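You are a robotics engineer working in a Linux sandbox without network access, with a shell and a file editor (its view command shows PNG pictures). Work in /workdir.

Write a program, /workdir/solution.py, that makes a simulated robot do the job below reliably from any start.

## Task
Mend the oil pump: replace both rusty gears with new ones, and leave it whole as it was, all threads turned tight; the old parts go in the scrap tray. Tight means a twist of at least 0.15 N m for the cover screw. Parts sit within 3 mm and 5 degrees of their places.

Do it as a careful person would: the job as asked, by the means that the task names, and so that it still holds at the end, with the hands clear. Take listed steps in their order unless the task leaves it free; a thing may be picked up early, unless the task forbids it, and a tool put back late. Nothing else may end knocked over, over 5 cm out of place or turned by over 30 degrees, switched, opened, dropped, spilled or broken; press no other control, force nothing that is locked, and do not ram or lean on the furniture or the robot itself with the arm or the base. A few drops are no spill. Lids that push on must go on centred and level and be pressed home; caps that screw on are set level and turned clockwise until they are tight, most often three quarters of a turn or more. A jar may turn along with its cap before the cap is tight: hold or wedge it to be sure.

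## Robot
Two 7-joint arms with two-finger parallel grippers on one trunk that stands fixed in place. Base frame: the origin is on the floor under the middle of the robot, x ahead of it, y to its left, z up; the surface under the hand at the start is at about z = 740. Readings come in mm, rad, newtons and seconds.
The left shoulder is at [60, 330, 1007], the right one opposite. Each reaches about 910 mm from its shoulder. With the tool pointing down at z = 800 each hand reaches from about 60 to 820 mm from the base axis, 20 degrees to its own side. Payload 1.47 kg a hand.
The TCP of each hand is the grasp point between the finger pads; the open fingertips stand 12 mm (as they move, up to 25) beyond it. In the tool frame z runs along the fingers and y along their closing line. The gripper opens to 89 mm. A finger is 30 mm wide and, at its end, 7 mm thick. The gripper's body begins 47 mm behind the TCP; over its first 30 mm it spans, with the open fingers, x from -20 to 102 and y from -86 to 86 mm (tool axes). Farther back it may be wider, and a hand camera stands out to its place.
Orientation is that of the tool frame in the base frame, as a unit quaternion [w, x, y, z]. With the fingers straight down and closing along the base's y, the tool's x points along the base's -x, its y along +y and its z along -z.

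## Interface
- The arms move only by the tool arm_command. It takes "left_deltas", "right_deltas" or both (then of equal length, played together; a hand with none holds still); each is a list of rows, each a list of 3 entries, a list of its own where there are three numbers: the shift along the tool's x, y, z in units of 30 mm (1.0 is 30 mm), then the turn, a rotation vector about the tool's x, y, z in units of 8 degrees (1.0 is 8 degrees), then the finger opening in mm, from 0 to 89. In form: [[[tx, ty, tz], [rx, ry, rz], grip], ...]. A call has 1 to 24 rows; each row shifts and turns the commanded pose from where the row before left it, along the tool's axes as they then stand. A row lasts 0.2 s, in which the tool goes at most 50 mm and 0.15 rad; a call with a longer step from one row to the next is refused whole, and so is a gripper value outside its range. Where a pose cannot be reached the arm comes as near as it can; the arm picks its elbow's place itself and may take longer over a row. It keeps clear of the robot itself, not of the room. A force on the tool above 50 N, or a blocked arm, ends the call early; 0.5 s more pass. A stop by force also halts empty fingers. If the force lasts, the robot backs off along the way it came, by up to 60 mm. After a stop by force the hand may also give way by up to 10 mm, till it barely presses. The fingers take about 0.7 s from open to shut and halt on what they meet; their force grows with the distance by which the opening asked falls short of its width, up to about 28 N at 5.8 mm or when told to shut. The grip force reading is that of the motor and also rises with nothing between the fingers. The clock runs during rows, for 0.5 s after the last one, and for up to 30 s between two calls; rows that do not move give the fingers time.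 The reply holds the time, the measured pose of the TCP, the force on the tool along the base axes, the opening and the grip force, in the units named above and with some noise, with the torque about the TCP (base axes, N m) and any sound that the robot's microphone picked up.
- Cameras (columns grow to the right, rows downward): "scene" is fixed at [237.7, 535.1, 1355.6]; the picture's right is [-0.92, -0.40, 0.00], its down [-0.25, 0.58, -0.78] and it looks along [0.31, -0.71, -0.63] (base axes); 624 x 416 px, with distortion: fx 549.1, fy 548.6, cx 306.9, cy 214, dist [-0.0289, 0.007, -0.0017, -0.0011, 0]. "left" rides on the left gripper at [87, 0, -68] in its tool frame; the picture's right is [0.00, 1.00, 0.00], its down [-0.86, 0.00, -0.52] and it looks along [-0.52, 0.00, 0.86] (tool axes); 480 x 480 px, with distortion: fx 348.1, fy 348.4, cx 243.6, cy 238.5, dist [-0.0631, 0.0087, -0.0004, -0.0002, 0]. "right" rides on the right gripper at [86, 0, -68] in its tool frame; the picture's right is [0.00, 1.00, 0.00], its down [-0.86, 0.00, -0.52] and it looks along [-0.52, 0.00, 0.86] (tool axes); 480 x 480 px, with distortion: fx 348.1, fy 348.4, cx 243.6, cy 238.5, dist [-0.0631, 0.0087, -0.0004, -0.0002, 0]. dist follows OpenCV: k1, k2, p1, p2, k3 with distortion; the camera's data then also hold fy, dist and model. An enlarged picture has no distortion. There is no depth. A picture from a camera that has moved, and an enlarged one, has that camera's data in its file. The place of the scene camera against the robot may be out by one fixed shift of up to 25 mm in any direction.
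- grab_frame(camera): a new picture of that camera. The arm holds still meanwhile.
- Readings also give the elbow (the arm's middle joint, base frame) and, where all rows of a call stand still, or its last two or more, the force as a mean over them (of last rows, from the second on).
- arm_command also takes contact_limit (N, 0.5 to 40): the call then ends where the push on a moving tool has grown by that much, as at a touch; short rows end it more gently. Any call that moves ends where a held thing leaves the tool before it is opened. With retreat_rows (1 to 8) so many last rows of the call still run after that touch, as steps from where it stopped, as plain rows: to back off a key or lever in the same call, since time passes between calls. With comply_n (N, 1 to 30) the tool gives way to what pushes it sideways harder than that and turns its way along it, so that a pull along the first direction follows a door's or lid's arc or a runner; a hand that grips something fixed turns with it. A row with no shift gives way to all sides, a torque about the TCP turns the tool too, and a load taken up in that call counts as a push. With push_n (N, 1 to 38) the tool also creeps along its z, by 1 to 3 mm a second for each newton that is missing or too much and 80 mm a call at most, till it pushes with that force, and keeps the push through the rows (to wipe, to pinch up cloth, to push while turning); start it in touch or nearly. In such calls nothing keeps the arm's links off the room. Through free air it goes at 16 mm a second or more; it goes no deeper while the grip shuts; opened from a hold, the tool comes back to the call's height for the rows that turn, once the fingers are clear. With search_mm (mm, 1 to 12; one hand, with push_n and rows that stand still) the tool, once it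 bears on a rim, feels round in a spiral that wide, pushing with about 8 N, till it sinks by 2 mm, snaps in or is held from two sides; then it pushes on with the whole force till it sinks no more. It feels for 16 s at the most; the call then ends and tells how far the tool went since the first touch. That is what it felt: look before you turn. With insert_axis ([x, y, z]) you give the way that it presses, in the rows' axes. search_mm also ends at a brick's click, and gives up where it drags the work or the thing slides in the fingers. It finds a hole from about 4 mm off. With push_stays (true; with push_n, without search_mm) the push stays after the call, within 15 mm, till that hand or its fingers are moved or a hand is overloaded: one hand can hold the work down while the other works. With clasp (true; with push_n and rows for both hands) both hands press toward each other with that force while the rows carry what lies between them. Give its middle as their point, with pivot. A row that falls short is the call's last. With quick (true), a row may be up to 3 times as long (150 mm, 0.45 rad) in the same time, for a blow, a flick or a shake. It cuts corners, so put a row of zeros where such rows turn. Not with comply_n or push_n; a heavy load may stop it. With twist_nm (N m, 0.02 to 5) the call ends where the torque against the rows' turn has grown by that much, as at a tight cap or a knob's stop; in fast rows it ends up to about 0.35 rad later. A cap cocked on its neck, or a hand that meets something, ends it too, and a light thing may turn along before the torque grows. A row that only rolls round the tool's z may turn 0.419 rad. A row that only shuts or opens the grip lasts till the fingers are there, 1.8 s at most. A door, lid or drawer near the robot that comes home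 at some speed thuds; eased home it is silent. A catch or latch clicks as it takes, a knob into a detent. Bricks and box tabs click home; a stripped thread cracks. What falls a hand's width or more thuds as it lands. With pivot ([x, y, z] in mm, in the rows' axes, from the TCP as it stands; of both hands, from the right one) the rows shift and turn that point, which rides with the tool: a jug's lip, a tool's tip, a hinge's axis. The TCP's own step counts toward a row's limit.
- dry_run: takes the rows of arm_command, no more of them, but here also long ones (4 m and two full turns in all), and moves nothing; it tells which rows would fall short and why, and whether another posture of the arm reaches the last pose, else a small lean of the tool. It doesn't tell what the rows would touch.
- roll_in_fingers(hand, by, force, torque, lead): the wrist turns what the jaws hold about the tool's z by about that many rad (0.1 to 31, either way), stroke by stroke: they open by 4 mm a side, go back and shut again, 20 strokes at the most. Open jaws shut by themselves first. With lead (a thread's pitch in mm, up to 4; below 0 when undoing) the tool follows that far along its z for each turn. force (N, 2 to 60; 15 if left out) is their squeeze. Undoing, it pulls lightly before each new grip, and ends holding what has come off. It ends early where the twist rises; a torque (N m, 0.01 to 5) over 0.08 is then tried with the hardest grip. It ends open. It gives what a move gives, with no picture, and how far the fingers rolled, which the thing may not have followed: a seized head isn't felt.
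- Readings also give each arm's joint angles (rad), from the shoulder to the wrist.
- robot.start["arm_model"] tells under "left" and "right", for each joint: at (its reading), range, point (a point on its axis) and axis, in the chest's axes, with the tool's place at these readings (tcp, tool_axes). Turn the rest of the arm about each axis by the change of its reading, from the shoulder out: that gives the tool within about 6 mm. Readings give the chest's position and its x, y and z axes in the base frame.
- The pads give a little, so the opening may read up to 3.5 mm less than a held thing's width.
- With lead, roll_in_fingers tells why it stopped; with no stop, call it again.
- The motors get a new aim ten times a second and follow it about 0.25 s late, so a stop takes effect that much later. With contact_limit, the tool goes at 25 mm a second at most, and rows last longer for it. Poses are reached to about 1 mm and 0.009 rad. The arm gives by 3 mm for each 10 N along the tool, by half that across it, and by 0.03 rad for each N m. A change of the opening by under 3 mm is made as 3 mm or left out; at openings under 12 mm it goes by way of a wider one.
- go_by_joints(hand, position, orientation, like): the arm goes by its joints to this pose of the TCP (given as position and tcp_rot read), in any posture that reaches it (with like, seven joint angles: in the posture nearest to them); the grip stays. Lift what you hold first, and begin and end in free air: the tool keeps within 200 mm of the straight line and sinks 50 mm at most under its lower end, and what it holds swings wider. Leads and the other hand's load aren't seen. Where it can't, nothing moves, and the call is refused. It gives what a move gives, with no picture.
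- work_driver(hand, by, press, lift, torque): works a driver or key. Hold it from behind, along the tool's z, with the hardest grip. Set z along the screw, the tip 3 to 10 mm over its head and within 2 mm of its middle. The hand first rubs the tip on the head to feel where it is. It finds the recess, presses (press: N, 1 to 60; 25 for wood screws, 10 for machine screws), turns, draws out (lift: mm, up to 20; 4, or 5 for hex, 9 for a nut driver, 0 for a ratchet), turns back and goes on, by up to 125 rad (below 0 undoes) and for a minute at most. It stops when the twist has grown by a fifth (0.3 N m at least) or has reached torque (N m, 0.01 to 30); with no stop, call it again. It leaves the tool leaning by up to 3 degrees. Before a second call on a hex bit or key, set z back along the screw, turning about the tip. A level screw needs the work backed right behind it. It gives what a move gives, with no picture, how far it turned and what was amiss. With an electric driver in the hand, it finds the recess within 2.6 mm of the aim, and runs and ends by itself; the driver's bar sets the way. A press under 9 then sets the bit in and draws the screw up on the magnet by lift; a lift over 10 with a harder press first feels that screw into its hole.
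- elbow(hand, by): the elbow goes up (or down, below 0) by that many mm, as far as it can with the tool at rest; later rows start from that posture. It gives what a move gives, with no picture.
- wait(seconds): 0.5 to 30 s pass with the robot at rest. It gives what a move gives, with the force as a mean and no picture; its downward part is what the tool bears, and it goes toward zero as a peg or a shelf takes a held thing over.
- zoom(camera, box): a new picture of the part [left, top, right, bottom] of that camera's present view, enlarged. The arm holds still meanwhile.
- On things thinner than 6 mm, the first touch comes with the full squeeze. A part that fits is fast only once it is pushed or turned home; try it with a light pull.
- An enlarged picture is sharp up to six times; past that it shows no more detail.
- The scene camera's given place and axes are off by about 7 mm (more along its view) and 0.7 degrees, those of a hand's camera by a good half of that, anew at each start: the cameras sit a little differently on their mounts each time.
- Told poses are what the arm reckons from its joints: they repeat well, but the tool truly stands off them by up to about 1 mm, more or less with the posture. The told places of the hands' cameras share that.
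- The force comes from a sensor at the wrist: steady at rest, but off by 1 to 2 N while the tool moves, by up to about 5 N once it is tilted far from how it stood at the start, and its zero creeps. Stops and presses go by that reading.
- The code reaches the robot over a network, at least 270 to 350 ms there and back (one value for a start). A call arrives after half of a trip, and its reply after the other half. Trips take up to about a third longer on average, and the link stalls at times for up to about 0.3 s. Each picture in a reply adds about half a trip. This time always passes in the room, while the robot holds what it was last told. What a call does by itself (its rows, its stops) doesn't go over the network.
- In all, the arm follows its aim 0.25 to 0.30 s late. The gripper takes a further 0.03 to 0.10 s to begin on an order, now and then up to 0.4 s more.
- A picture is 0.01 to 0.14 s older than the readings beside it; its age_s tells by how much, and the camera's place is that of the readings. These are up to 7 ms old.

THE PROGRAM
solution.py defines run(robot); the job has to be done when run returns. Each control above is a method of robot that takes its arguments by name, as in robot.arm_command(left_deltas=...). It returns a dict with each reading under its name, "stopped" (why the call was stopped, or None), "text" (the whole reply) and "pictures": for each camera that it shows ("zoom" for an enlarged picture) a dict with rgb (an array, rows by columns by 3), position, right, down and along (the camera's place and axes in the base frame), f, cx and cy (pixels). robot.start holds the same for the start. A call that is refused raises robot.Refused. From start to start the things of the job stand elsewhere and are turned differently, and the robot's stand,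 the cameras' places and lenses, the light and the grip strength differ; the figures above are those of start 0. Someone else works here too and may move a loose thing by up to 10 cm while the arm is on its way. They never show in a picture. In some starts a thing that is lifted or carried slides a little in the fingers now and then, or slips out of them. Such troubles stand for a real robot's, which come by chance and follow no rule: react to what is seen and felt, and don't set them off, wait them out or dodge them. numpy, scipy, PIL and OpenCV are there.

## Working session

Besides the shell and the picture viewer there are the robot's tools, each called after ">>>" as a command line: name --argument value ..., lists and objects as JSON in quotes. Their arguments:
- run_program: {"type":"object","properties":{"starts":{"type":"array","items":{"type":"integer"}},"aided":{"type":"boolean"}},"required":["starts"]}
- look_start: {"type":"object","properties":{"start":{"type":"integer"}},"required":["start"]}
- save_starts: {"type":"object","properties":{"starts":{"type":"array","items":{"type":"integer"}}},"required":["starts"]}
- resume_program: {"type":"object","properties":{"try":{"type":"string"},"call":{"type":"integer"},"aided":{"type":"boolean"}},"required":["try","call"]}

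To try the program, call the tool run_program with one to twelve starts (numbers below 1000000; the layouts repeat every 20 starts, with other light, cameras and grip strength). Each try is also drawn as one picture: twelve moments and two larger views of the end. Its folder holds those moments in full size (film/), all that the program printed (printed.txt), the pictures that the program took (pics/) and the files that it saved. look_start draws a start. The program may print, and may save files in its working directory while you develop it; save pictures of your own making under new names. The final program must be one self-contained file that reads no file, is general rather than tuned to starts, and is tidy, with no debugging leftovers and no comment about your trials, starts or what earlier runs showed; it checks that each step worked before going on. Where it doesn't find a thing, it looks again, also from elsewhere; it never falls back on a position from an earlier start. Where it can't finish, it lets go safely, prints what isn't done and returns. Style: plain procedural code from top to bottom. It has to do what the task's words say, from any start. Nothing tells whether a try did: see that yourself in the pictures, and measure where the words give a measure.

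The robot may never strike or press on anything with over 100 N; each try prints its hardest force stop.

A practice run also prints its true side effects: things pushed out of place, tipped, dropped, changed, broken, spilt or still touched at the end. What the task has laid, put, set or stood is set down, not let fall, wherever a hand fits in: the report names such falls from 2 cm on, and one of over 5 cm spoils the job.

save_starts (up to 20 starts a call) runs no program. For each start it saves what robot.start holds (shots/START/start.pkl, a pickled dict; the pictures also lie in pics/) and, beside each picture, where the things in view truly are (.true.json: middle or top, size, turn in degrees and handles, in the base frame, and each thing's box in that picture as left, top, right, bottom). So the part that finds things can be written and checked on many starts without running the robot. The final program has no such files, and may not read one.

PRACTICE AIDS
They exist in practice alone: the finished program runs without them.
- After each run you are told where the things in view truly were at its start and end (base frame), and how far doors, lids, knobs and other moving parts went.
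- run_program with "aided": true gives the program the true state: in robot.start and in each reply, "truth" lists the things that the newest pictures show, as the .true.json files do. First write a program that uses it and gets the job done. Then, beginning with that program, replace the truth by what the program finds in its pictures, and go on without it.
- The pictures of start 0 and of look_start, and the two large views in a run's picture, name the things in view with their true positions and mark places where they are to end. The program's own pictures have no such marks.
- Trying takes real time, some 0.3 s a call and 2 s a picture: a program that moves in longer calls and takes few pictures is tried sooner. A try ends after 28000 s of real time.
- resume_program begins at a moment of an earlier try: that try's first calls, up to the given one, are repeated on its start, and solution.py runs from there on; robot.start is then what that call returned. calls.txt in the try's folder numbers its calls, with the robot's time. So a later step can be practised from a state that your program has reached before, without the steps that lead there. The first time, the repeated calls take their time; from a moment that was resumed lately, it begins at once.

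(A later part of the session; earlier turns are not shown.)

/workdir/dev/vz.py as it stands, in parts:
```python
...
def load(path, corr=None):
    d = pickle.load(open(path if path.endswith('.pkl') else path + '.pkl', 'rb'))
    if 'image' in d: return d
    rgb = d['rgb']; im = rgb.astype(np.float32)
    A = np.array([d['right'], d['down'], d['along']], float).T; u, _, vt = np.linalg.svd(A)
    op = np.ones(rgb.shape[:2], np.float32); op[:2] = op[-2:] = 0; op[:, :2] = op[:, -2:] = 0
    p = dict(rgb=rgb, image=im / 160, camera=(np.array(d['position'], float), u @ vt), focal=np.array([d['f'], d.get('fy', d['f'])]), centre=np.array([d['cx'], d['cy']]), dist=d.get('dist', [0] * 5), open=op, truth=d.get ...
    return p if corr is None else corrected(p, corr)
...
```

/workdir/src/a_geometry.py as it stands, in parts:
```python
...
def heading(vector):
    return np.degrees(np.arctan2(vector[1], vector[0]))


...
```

View /workdir/v/a.png

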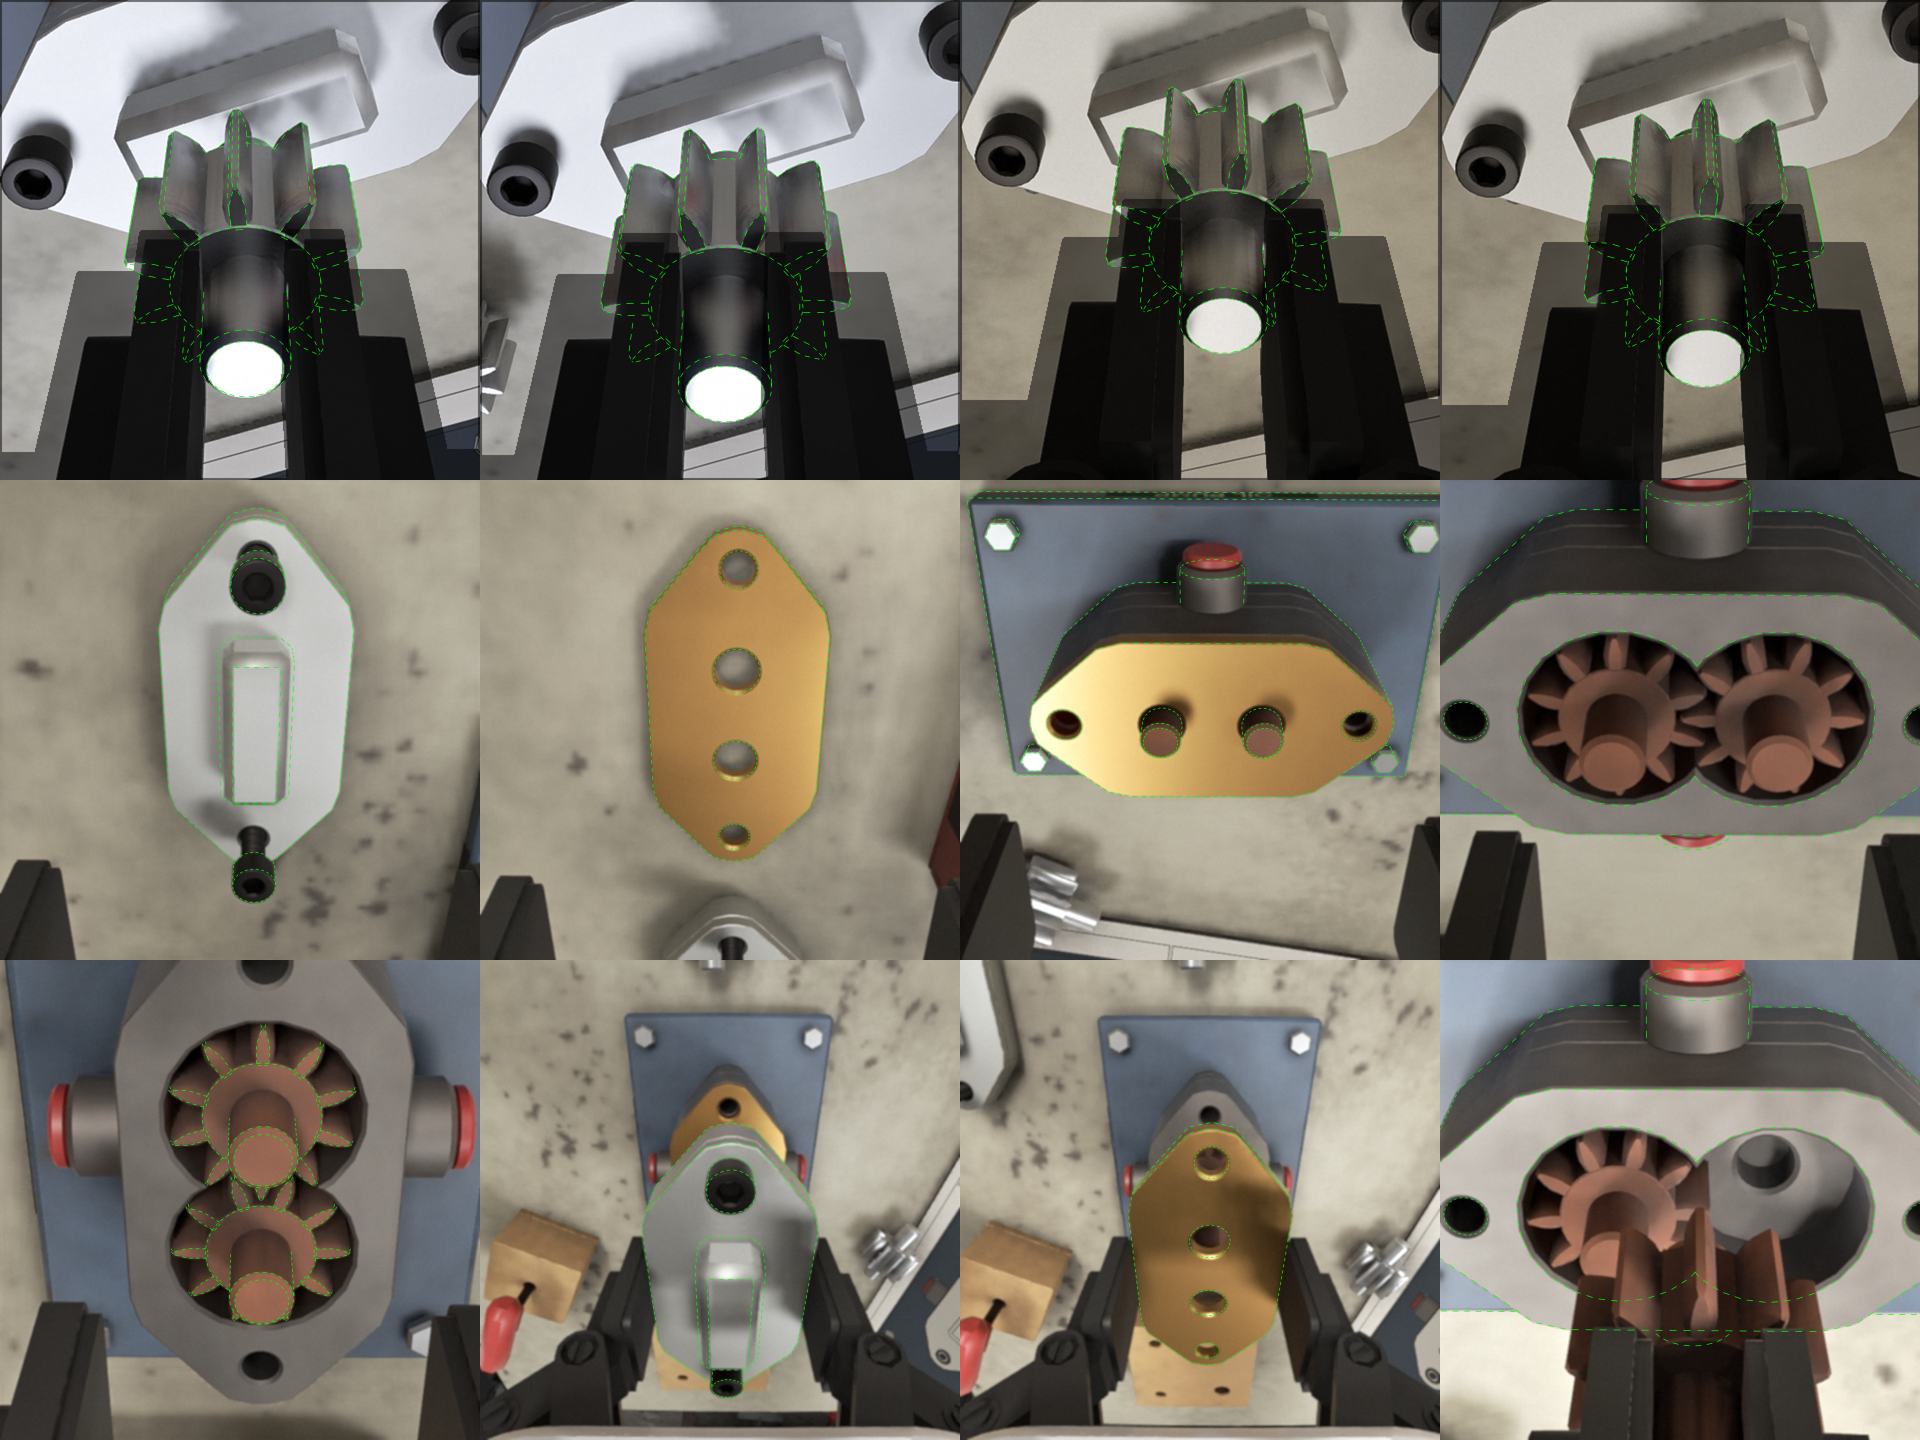

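```bash
cd /workdir
python3 - <<'E'
exec(open('dev/vz.py').read())
d=pickle.load(open('runs/015_start24/k0z.pkl','rb')); e=pickle.load(open('runs/015_start24/k0.pkl','rb'))
print({k:v for k,v in d.items() if k not in('rgb','truth','tcp')}); print({k:v for k,v in e.items() if k not in('rgb','truth','tcp')})
for s in range(20):
    st=pickle.load(open(f'shots/{s}/start.pkl','rb')); o=[]
    for h,y in (('left',330),('right',-330)):
        p=np.array(st[h+'_position']); R=Rotation.from_quat(np.roll(st[h+'_tcp_rot'],-1)).as_matrix()
        o.append((p.round().tolist(),round((heading(-R[:,0])-heading(p-[60,y,0]))%360)))
    if s%3==0: print(s,o,st['chest position'])
print(st.keys())
E
df -h /workdir | tail -1; tail -5 runs/016_start22/calls.txt; ls runs/016_start22 runs/015_start24/pics | head -30
```

```text
{'position': array([426.8,  21.2, 973.3]), 'right': array([ 0.9781, -0.2084,  0.002 ]), 'down': array([-0.1792, -0.8364,  0.518 ]), 'along': array([-0.1063, -0.507 , -0.8554]), 'f': 629.6, 'cx': 240.9, 'cy': 280.0, 'age_s': 0.026}
{'position': array([426.6,  21. , 973.4]), 'right': array([ 0.978 , -0.2084,  0.0026]), 'down': array([-0.1797, -0.8367,  0.5174]), 'along': array([-0.1057, -0.5064, -0.8558]), 'f': 348.1, 'cx': 243.6, 'cy': 238.5, 'fy': 348.4, 'dist': array([-0.0631,  0.0087, -0.0004, -0.0002,  0.    ]), 'model': 'radial', 'age_s': 0.028}
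0 [([368.0, 134.0, 1108.0], 33), ([353.0, -169.0, 1097.0], 331)] [-0.0, 0.0, 1006.8]
3 [([425.0, 183.0, 1033.0], 22), ([438.0, -151.0, 1067.0], 335)] [0.1, -0.1, 1006.9]
6 [([379.0, 98.0, 1094.0], 36), ([342.0, -189.0, 1107.0], 333)] [0.1, -0.1, 1007.0]
9 [([347.0, 182.0, 1109.0], 27), ([430.0, -172.0, 1043.0], 337)] [0.0, -0.1, 1006.9]
12 [([466.0, 377.0, 1031.0], 353), ([452.0, -100.0, 1047.0], 330)] [0.0, 0.3, 1006.9]
15 [([420.0, 195.0, 1024.0], 21), ([434.0, -162.0, 1068.0], 336)] [0.1, 0.1, 1007.2]
18 [([431.0, 170.0, 1062.0], 23), ([423.0, -188.0, 1062.0], 339)] [-0.1, -0.1, 1007.0]
dict_keys(['stopped', 'text', 'time_s', 'left_position', 'left_tcp_rot', 'left_ft_force', 'left_wrist_torque', 'left_width', 'left_gripper_force', 'left_joint angles', 'left_elbow', 'right_position', 'right_tcp_rot', 'right_ft_force', 'right_wrist_torque', 'right_width', 'right_gripper_force', 'right_joint angles', 'right_elbow', 'chest position', 'chest axes', 'pictures', 'arm_model'])
/dev/vda        252G  2.7G   79G   4% /
66 98.4 s wait
67 99.8 s wait
68 101.2 s arm_command
69 101.6 s dry_run
70 101.9 s dry_run
runs/015_start24/pics:
000_left.json
000_left.png
000_right.json
000_right.png
000_scene.json
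000_scene.png
005_right.json
005_right.png
007_right.json
007_right.png
011_left.json
011_left.png
013_left.json
013_left.png
017_left.json
017_left.png
018_zoom.json
018_zoom.png
021_left.json
021_left.png
022_zoom.json
022_zoom.png
024_left.json
024_left.png
026_zoom.json
026_zoom.png
028_left.json
028_left.png
029_zoom.json
```

```bash
cd /workdir && ls && ls src dev runs && wc -l src/*
```

```text
dev
pics
runs
shots
solution.py
src
start0
v
dev:
cal.pkl
cal2.pkl
e1.py
e10.py
e11.py
e12.py
e13.py
e14.py
e2.py
e3.py
e4.py
e5.py
e6.py
e7.py
e8.py
e9.py
lay.py
lib0.py
mont.py
vz.py

runs:
002_start0
003_start0
004_start0
005_start0
006_start0
007_start0
008_start0
009_start0
010_start11
010_start13
010_start15
010_start18
010_start2
010_start4
010_start5
010_start6
011_start0
011_start1
011_start2
012_start0
013_start0
014_start20
014_start21
014_start22
014_start23
015_start24
015_start25
015_start26
015_start27
015_start28
015_start29
015_start30
015_start31
015_start32
015_start33
015_start35
015_start38
016_start22

src:
a_geometry.py
b_seeing.py
c_models.py
d_finding.py
  132 src/a_geometry.py
  152 src/b_seeing.py
   60 src/c_models.py
   94 src/d_finding.py
  438 total
```

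```bash
cd /workdir && cat src/a_geometry.py src/b_seeing.py
```

```text
import cv2
import numpy as np
from scipy import ndimage
from scipy.optimize import least_squares
from scipy.spatial import ConvexHull
from scipy.spatial.transform import Rotation

TABLE = 740.0
UP = np.array([0.0, 0.0, 1.0])


# ---------------------------------------------------------------- geometry

def turn(axis, degrees):
    """Rotation matrix about 'x', 'y' or 'z'."""
    return Rotation.from_euler(axis, degrees, degrees=True).as_matrix()


def spin(vector):
    """Rotation matrix of a rotation vector in degrees."""
    return Rotation.from_rotvec(vector, degrees=True).as_matrix()


def spin_of(matrix):
    return Rotation.from_matrix(matrix).as_rotvec(degrees=True)


def wrap(angle, period=360.0):
    return (angle + period / 2) % period - period / 2


def heading(vector):
    return np.degrees(np.arctan2(vector[1], vector[0]))


def length(vector):
    return float(np.linalg.norm(vector))


def at_height(point, z):
    return np.array([point[0], point[1], z], float)


def flat_pose(x, y, z, yaw):
    """A pose is a pair of position and rotation matrix."""
    return np.array([x, y, z], float), turn('z', yaw)


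def placed(pose, points):
    return np.asarray(points, float) @ pose[1].T + pose[0]


def local(pose, points):
    return (np.asarray(points, float) - pose[0]) @ pose[1]


def compose(a, b):
    return placed(a, b[0]), a[1] @ b[1]


def relative(a, b):
    return local(a, b[0]), a[1].T @ b[1]


def yaw_of(pose):
    return heading(pose[1][:, 0])


# ---------------------------------------------------------------- shapes

def circle(radius, x=0.0, y=0.0, corners=24):
    angles = np.arange(corners) * 2 * np.pi / corners
    return np.c_[x + radius * np.cos(angles), y + radius * np.sin(angles)]


def mirrored(*quarter):
    return np.array([(x * i, y * j) for x, y in quarter for i in (1, -1) for j in (1, -1)], float)


def box(xs, ys, zs):
    return np.array([(x, y, z) for x in xs for y in ys for z in zs], float)


def prism(outline, low, high):
    return np.vstack([np.c_[outline, np.full(len(outline), z)] for z in (low, high)])


def lathe(*rings, x=0.0):
    """A round solid from its (radius, height) rings."""
    return np.vstack([np.c_[circle(radius, x), np.full(24, z)] for radius, z in rings])


def bore(radius, x, z):
    """A flat lens that stands for the rim of a hole."""
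    return np.vstack([lathe((radius, z + 0.05), x=x), [x, 0, z + 0.6], [x, 0, z - 0.6]])


def shape(solids, spacing, above=-np.inf):
    """Convex solids, with their face planes and with sample points along their edges."""
    planes, samples = [], []
    for corners in solids:
        hull = ConvexHull(corners)
        planes.append(np.unique(hull.equations.round(5), axis=0))
        for face, others in enumerate(hull.neighbors):
            for k, other in enumerate(others):
                first, second = hull.equations[face, :3], hull.equations[other, :3]
                if other < face or first @ second > 0.9999:
                    continue
                a, b = corners[np.delete(hull.simplices[face], k)]
                count = int(np.ceil(length(b - a) / spacing))
                points = [a + (b - a) * (i + 0.5) / count for i in range(count)]
                samples += [[point, (b - a) / count, first, second] for point in points if point[2] > above]
    points, steps, first, second = np.array(samples).transpose(1, 0, 2)
    return dict(solids=solids, planes=planes, points=points, steps=steps, first=first, second=second)


def seen_edges(body, pose, eye):
    """Indices of the edge samples that show from the eye, as outline or as a sharp crease."""
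    eye = local(pose, eye)
    rays = eye - body['points']
    first, second = (body['first'] * rays).sum(1) > 0, (body['second'] * rays).sum(1) > 0
    sharp = (body['first'] * body['second']).sum(1) < 0.75
    index = np.flatnonzero((first != second) | (first & second & sharp))
    starts = body['points'][index]
    clear = np.ones(len(index), bool)
    for planes in body['planes']:
        near, far = starts @ planes[:, :3].T + planes[:, 3] + 0.02, planes[:, :3] @ eye + planes[:, 3]
        crossing = near / np.where(near == far, 1e-9, near - far)
        enters = np.where(far < near, crossing, 0).max(1).clip(0)
        leaves = np.where(far >= near, crossing, 1).min(1)
        clear &= enters >= leaves
    return index[clear]


# ---------------------------------------------------------------- pictures and edge fitting

EDGE_CONTRAST = 0.035


def corrected(picture, correction):
    """The picture with its camera shifted (mm) and turned (degrees) in the camera's own axes."""
    return dict(picture, camera=compose(picture['camera'], (correction[:3], spin(correction[3:]))))


def to_pixels(picture, points):
    inside = local(picture['camera'], points)
    x, y = np.moveaxis(inside[..., :2] / np.maximum(inside[..., 2:], 1), -1, 0).clip(-1.5, 1.5)
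    k1, k2, p1, p2 = picture['dist'][:4]
    square = x * x + y * y
    radial = 1 + k1 * square + k2 * square ** 2
    return np.stack([x * radial + 2 * p1 * x * y + p2 * (square + 2 * x * x),
                     y * radial + 2 * p2 * x * y + p1 * (square + 2 * y * y)], -1) * picture['focal'] + picture['centre']


def sample(image, pixels, border=cv2.BORDER_CONSTANT):
    return cv2.remap(image, pixels.astype(np.float32), None, cv2.INTER_LINEAR, borderMode=border)


def ground(centre, half, step):
    """A level square of points about the centre, indexed by x and y."""
    offsets = np.arange(-round(half / step), round(half / step) + 1) * step
    return np.stack(np.meshgrid(offsets, offsets, [0.0], indexing='ij'), -1)[:, :, 0] + centre


def edge_field(picture, grid, step):
    """Edge directions of the picture laid on a level grid, as doubled angles of length 0 to 1."""
    pixels = to_pixels(picture, grid)
    coarseness = length(pixels[len(grid) // 2 + 1, len(grid) // 2] - pixels[len(grid) // 2, len(grid) // 2])
    image = sample(cv2.GaussianBlur(picture['image'], (0, 0), max(0.5, 0.45 * coarseness)), pixels, cv2.BORDER_REPLICATE)
    along, across = np.gradient(image, axis=(0, 1))
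    field = np.dstack([(along ** 2 - across ** 2).sum(2), (2 * along * across).sum(2)]) / 3
    field /= np.linalg.norm(field, axis=2, keepdims=True) + EDGE_CONTRAST ** 2
    field *= sample(picture['open'], pixels)[..., None]
    return cv2.GaussianBlur(field.astype(np.float32), (0, 0), 0.7)


def search(body, poses, pictures, reach, step):
    """Slides each pose level by up to reach; gives (match, pose) at the best place of each, best first."""
    middle = placed(poses[0], (body['points'].max(0) + body['points'].min(0)) / 2)
    size = int(0.62 * length(np.ptp(body['points'], axis=0)) / step) + 2
    span = int(reach / step)
    grid = ground(middle, (size + span) * step, step)
    fields = [edge_field(picture, grid, step) for picture in pictures]
    results = []
    for pose in poses:
        total, weight = 0, 0
        for picture, field in zip(pictures, fields):
            eye = picture['camera'][0]
            index = seen_edges(body, pose, eye)
            ends = [placed(pose, body['points'][index] + side * body['steps'][index]) - eye for side in (-0.5, 0.5)]
            a, b = [(eye + end * (middle[2] - eye[2]) / end[:, 2:] - middle)[:, :2] / step for end in ends]
            dx, dy = (b - a).T
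            sizes = np.hypot(dx, dy) + 1e-6
            cells = np.round((a + b) / 2).astype(int).clip(-size, size) + size
            pattern = np.zeros((2 * size + 1, 2 * size + 1, 2), np.float32)
            np.add.at(pattern, tuple(cells.T), np.c_[dy * dy - dx * dx, -2 * dx * dy] / sizes[:, None])
            total = total + cv2.matchTemplate(field, pattern, cv2.TM_CCORR)
            weight += sizes.sum()
        best = np.array(np.unravel_index(total.argmax(), total.shape))
        results.append((total.max() / weight, (pose[0] + np.r_[(best - span) * step, 0], pose[1])))
    return sorted(results, key=lambda result: -result[0])


def trace_edges(body, pose, picture, reach):
    """Looks across each visible edge, up to reach mm to both sides, for its place in the picture."""
    index = seen_edges(body, pose, picture['camera'][0])
    points = body['points'][index]
    pixels = to_pixels(picture, placed(pose, points))
    along = to_pixels(picture, placed(pose, points + body['steps'][index])) - pixels
    sizes = np.linalg.norm(along, axis=1) + 1e-6
    normals = along[:, ::-1] * [1, -1] / sizes[:, None]
    scale = picture['focal'][0] / length(placed(pose, points.mean(0)) - picture['camera'][0])
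    width = max(reach * scale, 1.5)
    offsets = np.arange(-np.ceil(width) - 2, np.ceil(width) + 2.1, 0.5)
    lines = pixels[:, None] + offsets[:, None] * normals[:, None]
    colours = sum(sample(picture['image'], lines + side * along[:, None], cv2.BORDER_REPLICATE) for side in (-0.33, 0, 0.33)) / 3
    contrast = np.sqrt((ndimage.gaussian_filter1d(colours, 1.6, axis=1, order=1, mode='nearest') ** 2).mean(2)) * 4
    peaks = contrast[:, 1:-1] * (contrast[:, 1:-1] >= contrast[:, :-2]) * (contrast[:, 1:-1] > contrast[:, 2:])
    best = (np.sqrt(peaks) * np.exp(-(offsets[1:-1] / width) ** 2)).argmax(1) + 1
    before, top, after = (contrast[np.arange(len(best)), best + i] for i in (-1, 0, 1))
    shifts = offsets[best] + 0.5 * ((after - before) / (2 * (2 * top - before - after) + 1e-9)).clip(-0.5, 0.5)
    shown = sample(picture['open'], pixels[:, None])[:, 0] * sizes / scale
    strength = top ** 2 / (top ** 2 + EDGE_CONTRAST ** 2) * (abs(shifts) < width)
    return dict(points=points, pixels=pixels + shifts[:, None] * normals, normals=normals / scale,
                weights=shown * strength, shown=shown, misses=shifts / scale, grain=max(0.25, 0.6 / scale))


def fit(body, arrange, spreads, reaches, numbers=None):
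    """Finds the numbers for which arrange(numbers), a pose and its pictures, puts the body's edges on those seen.

    Gives the numbers and the share of the edges that were met."""
    spreads = np.array(spreads, float)
    numbers = np.zeros(len(spreads)) if numbers is None else numbers
    for reach in reaches:
        pose, pictures = arrange(numbers)
        traces = [trace_edges(body, pose, picture, reach) for picture in pictures]

        def misses(trial):
            pose, pictures = arrange(trial)
            parts = [0.5 * trial / spreads]
            for picture, trace in zip(pictures, traces):
                miss = ((to_pixels(picture, placed(pose, trace['points'])) - trace['pixels']) * trace['normals']).sum(1)
                soft = max(trace['grain'], 0.35 * reach)
                parts.append(np.sign(miss) * soft * np.sqrt(trace['weights'] * np.log1p((miss / soft) ** 2)))
            return np.concatenate(parts)

        numbers = least_squares(misses, numbers, x_scale=spreads, max_nfev=6).x
    pose, pictures = arrange(numbers)
    traces = [trace_edges(body, pose, picture, reaches[-1]) for picture in pictures]
    met = sum(trace['weights'] @ np.exp(-0.5 * (trace['misses'] / trace['grain'] / 1.5) ** 2) for trace in traces)
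    return numbers, met / (sum(trace['shown'].sum() for trace in traces) + 1)


def nudged(pose, numbers):
    """The pose shifted by x, y and turned about z, and with six numbers also raised and leaned."""
    x, y, yaw, z, lean_x, lean_y = np.r_[numbers, 0, 0, 0][:6]
    return pose[0] + [x, y, z], spin([lean_x, lean_y, yaw]) @ pose[1]


def settle(body, pose, pictures, reaches, spreads=(5, 5, 8)):
    numbers, share = fit(body, lambda numbers: (nudged(pose, numbers), pictures), spreads, reaches)
    return share, nudged(pose, numbers)


def camera_error(body, pose, pictures):
    """From views of one fixed body with the hand rolled differently: (share, camera correction, body's pose)."""
    def arrange(numbers):
        return nudged(pose, numbers[:3]), [corrected(picture, numbers[3:]) for picture in pictures]

    spreads = np.array([5, 5, 3, 5, 5, 8, 0.5, 0.5, 0.5])
    corners = body['points'][::15]
    targets = []
    for picture in pictures:
        rough = search(body, [nudged(pose, [0, 0, yaw]) for yaw in (0, -3, 3)], [picture], 30, 1.5)[0][1]
        targets.append(to_pixels(picture, placed(settle(body, rough, [picture], [5, 3, 2, 1], (5, 5, 3, 8, 1, 1))[1], corners)))

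    def misses(numbers):
        pose, views = arrange(numbers)
        pixels = [to_pixels(view, placed(pose, corners)) for view in views]
        return np.r_[0.2 * (np.array(pixels) - targets).ravel(), numbers / spreads]

    numbers = least_squares(misses, np.zeros(9), x_scale=spreads, loss='soft_l1', f_scale=0.5).x
    numbers, share = fit(body, arrange, spreads, [2.5, 1.5, 1, 0.7], numbers)
    return share, numbers[3:], arrange(numbers)[0]
```

```bash
cd /workdir && cat src/c_models.py src/d_finding.py
```

```text
# ---------------------------------------------------------------- the things of the job (mm)

SCREW_SPAN, SEAT_SPAN, PITCH = 44.5, 15.0, 1.25
HOUSING_TOP, PLATE_TOP, COVER_TOP = 56.0, 62.0, 78.0
HEAD_HEIGHT, SOCKET_DEPTH, THREAD_LENGTH, GEAR_SEAT = 8.0, 4.9, 8.0, 47.5
OUTLINE = mirrored((26, 26.8), (33, 25), (53.5, 7), (55.1, 0))
BASE = [prism(mirrored((80, 55)), 0, 10), prism(circle(10, 0, 34.5), -39.5, 39.5)[:, [0, 2, 1]]]
BASE += [prism(circle(4.9, x, y, 6), 10, 16.5) for x, y in mirrored((69, 44))]
SIDES = (-1, 1)


def boss(z):
    return np.vstack([prism(mirrored((24, 6.4), (21, 10)), z, z + 11.5), prism(mirrored((21, 6.4)), z, z + 15)])


def heads(z):
    return [prism(circle(6.4, side * SCREW_SPAN), z, z + HEAD_HEIGHT) for side in SIDES]


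PUMP_SHUT = shape(BASE + heads(COVER_TOP) + [prism(OUTLINE, 10, COVER_TOP), prism(mirrored((21, 6.4)), COVER_TOP, 93)], 3)
PUMP_UNDONE = shape(BASE + heads(COVER_TOP + THREAD_LENGTH) + PUMP_SHUT['solids'][-2:], 3)
PUMP_PLATED = shape(BASE + [prism(OUTLINE, 10, PLATE_TOP)] + [bore(5.2, side * SCREW_SPAN, PLATE_TOP) for side in SIDES]
                    + [lathe((6, PLATE_TOP), (6, 71), (5, 72), x=side * SEAT_SPAN) for side in SIDES], 3)
PUMP_OPEN = shape(BASE + [prism(OUTLINE, 10, HOUSING_TOP)] + [bore(radius, side * x, HOUSING_TOP) for side in SIDES
                                                              for radius, x in ((4.2, SCREW_SPAN), (19.6, SEAT_SPAN))], 3)
PLATE = shape([prism(OUTLINE, 0, 6)] + [bore(radius, side * x, 6) for side in SIDES
                                        for radius, x in ((5.2, SCREW_SPAN), (7, SEAT_SPAN))], 3)
COVER_HELD = shape([prism(OUTLINE, 0, 16), boss(16)] + heads(16), 3)
COVER_LYING = shape([prism(OUTLINE, 0, 16), boss(16)] + heads(32), 3)

TOOTH = np.vstack([prism(np.array([(r, side * half) for r, half in rim for side in SIDES]), low, high) for rim, low, high in (
    (((10.5, 1.2), (14.5, 1.3), (17.9, 0.45)), -12.2, 7), (((10.5, 1.1), (14.5, 1.15), (17.35, 0.25)), -13.5, 8.5))])
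GEAR_SOLIDS = [TOOTH @ turn('z', 36 * k).T for k in range(10)]
GEAR_SOLIDS += [lathe((11, -13.5), (11, 8.5)), lathe((5, -24.5), (6, -23.5), (6, 23.5), (5, 24.5))]
GEAR, GEAR_SEATED = shape(GEAR_SOLIDS, 2.5), shape(GEAR_SOLIDS, 2, above=7.5)
GEAR_RESTS = (0, 44, 90, 125, 180)

KEY_HANDLE = np.vstack([prism(mirrored((8, 3.05), (3.5, 8)), -27.2, 27.2), prism(mirrored((4, 3)), -31.9, 31.9)])
KEY = shape([KEY_HANDLE[:, ::-1] + [0, 0, 76.3], prism(circle(3.4, corners=6), 0, 70)], 2)
KEY_BLOCK = shape([prism(mirrored((30, 30)), 0, 39.5)], 3)
GEAR_BLOCK = shape([prism(mirrored((55, 50)), 0, 30)], 4)
TRAY = shape([box((-60, 60), (-55, 55), (0, 4))] + [box((side * 56, side * 60), (-55, 55), (0, 30)) for side in SIDES]
             + [box((-60, 60), (side * 51, side * 55), (0, 30)) for side in SIDES], 4)
LEAFLET = shape([(sheet - [0, 0, 66]) @ turn('y', 30).T + [0, 0, 57] for sheet in (
    box((0, 1), (-85, 335), (0, 141)), box((-0.1, 0), (-68.5, 68.5), (19, 113)), box((-0.1, 0), (76, 229), (8, 141)))], 6)


def hand_solids(opening):
    """The gripper in its tool frame: fingertips, fingers and knuckles, then body, camera and wrist."""
    tip = np.interp(opening, (0, 25, 40, 55, 70, 89), (24.5, 25.4, 24.2, 22.2, 18.7, 12.4))
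    solids = []
    for side in SIDES:
        inner = side * opening / 2
        solids += [box((-15, 15), (inner, inner + side * 7), (tip - 8, tip)),
                   box((-15, 15), (inner, inner + side * 14), (tip - 40, tip - 8)),
                   box((-19, 19), (inner + side * 3, inner + side * 40), (-47, tip - 38))]
    return solids + [box((-22, 104), (-45, 45), (-100, -47)), box((-22, 40), (-86, 86), (-100, -47)),
                     box((-78, 60), (-55, 55), (-200, -110)), prism(circle(115, corners=8), -310, -205)]


# ---------------------------------------------------------------- finding things in pictures

def without(picture, solids, margin=0):
    """The picture with the parts that these solids cover left out."""
    shown = picture['open'].copy()
    for corners in solids:
        outline = cv2.convexHull(to_pixels(picture, corners).round().astype(np.int32))
        cv2.fillConvexPoly(shown, outline, 0)
        cv2.polylines(shown, [outline], True, 0, 2 * margin + 1)
    return dict(picture, open=shown)


def tints(picture):
    """Log ratios of red to green and of green to blue, counted from the bench's own colour."""
    image = np.log(cv2.GaussianBlur(picture['image'], (0, 0), 1) + 0.02)
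    ratios = image[..., :2] - image[..., 1:]
    light = image[..., 1] * picture['open'] - 9 * (1 - picture['open'])
    return ratios - np.median(ratios[light > np.percentile(light, 60)], axis=0)


def colour_cue(low, high):
    return lambda picture: ((tints(picture) > low) & (tints(picture) < high)).all(2).astype(np.float32)


def metal_cue(picture):
    """How crowded with crisp edges the picture is."""
    grey = cv2.GaussianBlur(picture['image'].mean(2), (0, 0), 0.6)
    crisp = abs(grey - cv2.GaussianBlur(grey, (0, 0), 1.5)) / np.median(grey[picture['open'] > 0])
    return (crisp / 0.06).clip(0, 1) ** 2


def likely_places(pictures, cue, grid, radius, count):
    """The points of a level grid where most views show the cue, strongest first."""
    radius /= length(grid[1, 0] - grid[0, 0])
    total, views = 0, 0
    for picture in pictures:
        pixels = to_pixels(picture, grid)
        shown = sample(picture['open'], pixels)
        total, views = total + shown * sample(cue(picture), pixels), views + shown
    score = ndimage.gaussian_filter(total, radius / 2) / (ndimage.gaussian_filter(views, radius / 2) + 0.5)
    peaks = np.argwhere((score == ndimage.maximum_filter(score, int(3 * radius))) & (score > 0.03))
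    return [grid[i, j] for i, j in sorted(peaks, key=lambda peak: -score[tuple(peak)])[:count]]


def match(body, poses, pictures, reach, step, spreads=(5, 5, 8, 1.5)):
    """Share of edges met and pose, for the best of these poses once slid and fitted."""
    rough = search(body, poses, pictures, reach, step)[0][1]
    return settle(body, rough, pictures, step * np.array([2.5, 1.5, 0.9, 0.5]), spreads)


def showing(pictures, point):
    pixels = [to_pixels(picture, np.array([[point]])) for picture in pictures]
    return [picture for picture, pixel in zip(pictures, pixels) if sample(picture['open'], pixel)[0, 0] > 0.5]


BLUE = colour_cue((-0.5, -0.6), (-0.06, -0.15))
RED = colour_cue((0.3, -0.4), (1.5, 0.1))
WOOD = colour_cue((0.07, 0.05), (0.3, 0.4))
LOOKS = {
    'pump': (PUMP_SHUT, BLUE, 10, 70, range(-180, 0, 10)),
    'tray': (TRAY, RED, 10, 55, range(-180, 0, 6)),
    'gear block': (GEAR_BLOCK, WOOD, 30, 50, range(-180, 0, 6)),
    'key block': (KEY_BLOCK, WOOD, 35, 28, range(-135, -45, 9)),
    'leaflet': (LEAFLET, BLUE, 57, 45, range(-36, 37, 4))}


def discover(name, pictures):
    """Tries a thing's shape wherever the pictures show its colour; gives the best share and pose."""
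    body, cue, height, radius, yaws = LOOKS[name]
    best = 0, None
    for point in likely_places(pictures, cue, ground([600, 0, TABLE + height], 500, 4), radius, 4):
        views = showing(pictures, point)
        for reach in (45, 10) if views else ():
            share, pose = match(body, [flat_pose(*point[:2], TABLE, yaw) for yaw in yaws], views, reach, 2.5)
            point = pose[0]
            best = max(best, (share, pose), key=lambda found: found[0])
    return best


def resting_gear(point, tilt, yaw, roll=18):
    """A gear that rests at this point with its long stub tilted from the vertical."""
    rotation = turn('z', yaw) @ turn('y', tilt) @ turn('z', roll)
    return point - UP * (np.vstack(GEAR_SOLIDS) @ rotation[2]).min(), rotation


def match_gear(pictures, point, reach):
    """Tries all the ways in which a gear can rest near the point."""
    found = []
    for tilt, roll in [(tilt, 18) for tilt in GEAR_RESTS] + [(90, 0)]:
        yaws = range(0, 360, 10) if tilt % 180 else range(0, 36, 6)
        found.append(match(GEAR, [resting_gear(point, tilt, yaw, roll) for yaw in yaws], pictures, reach, 0.8, (3, 3, 6, 1.5, 2, 2)))
    return max(found, key=lambda result: result[0])
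```

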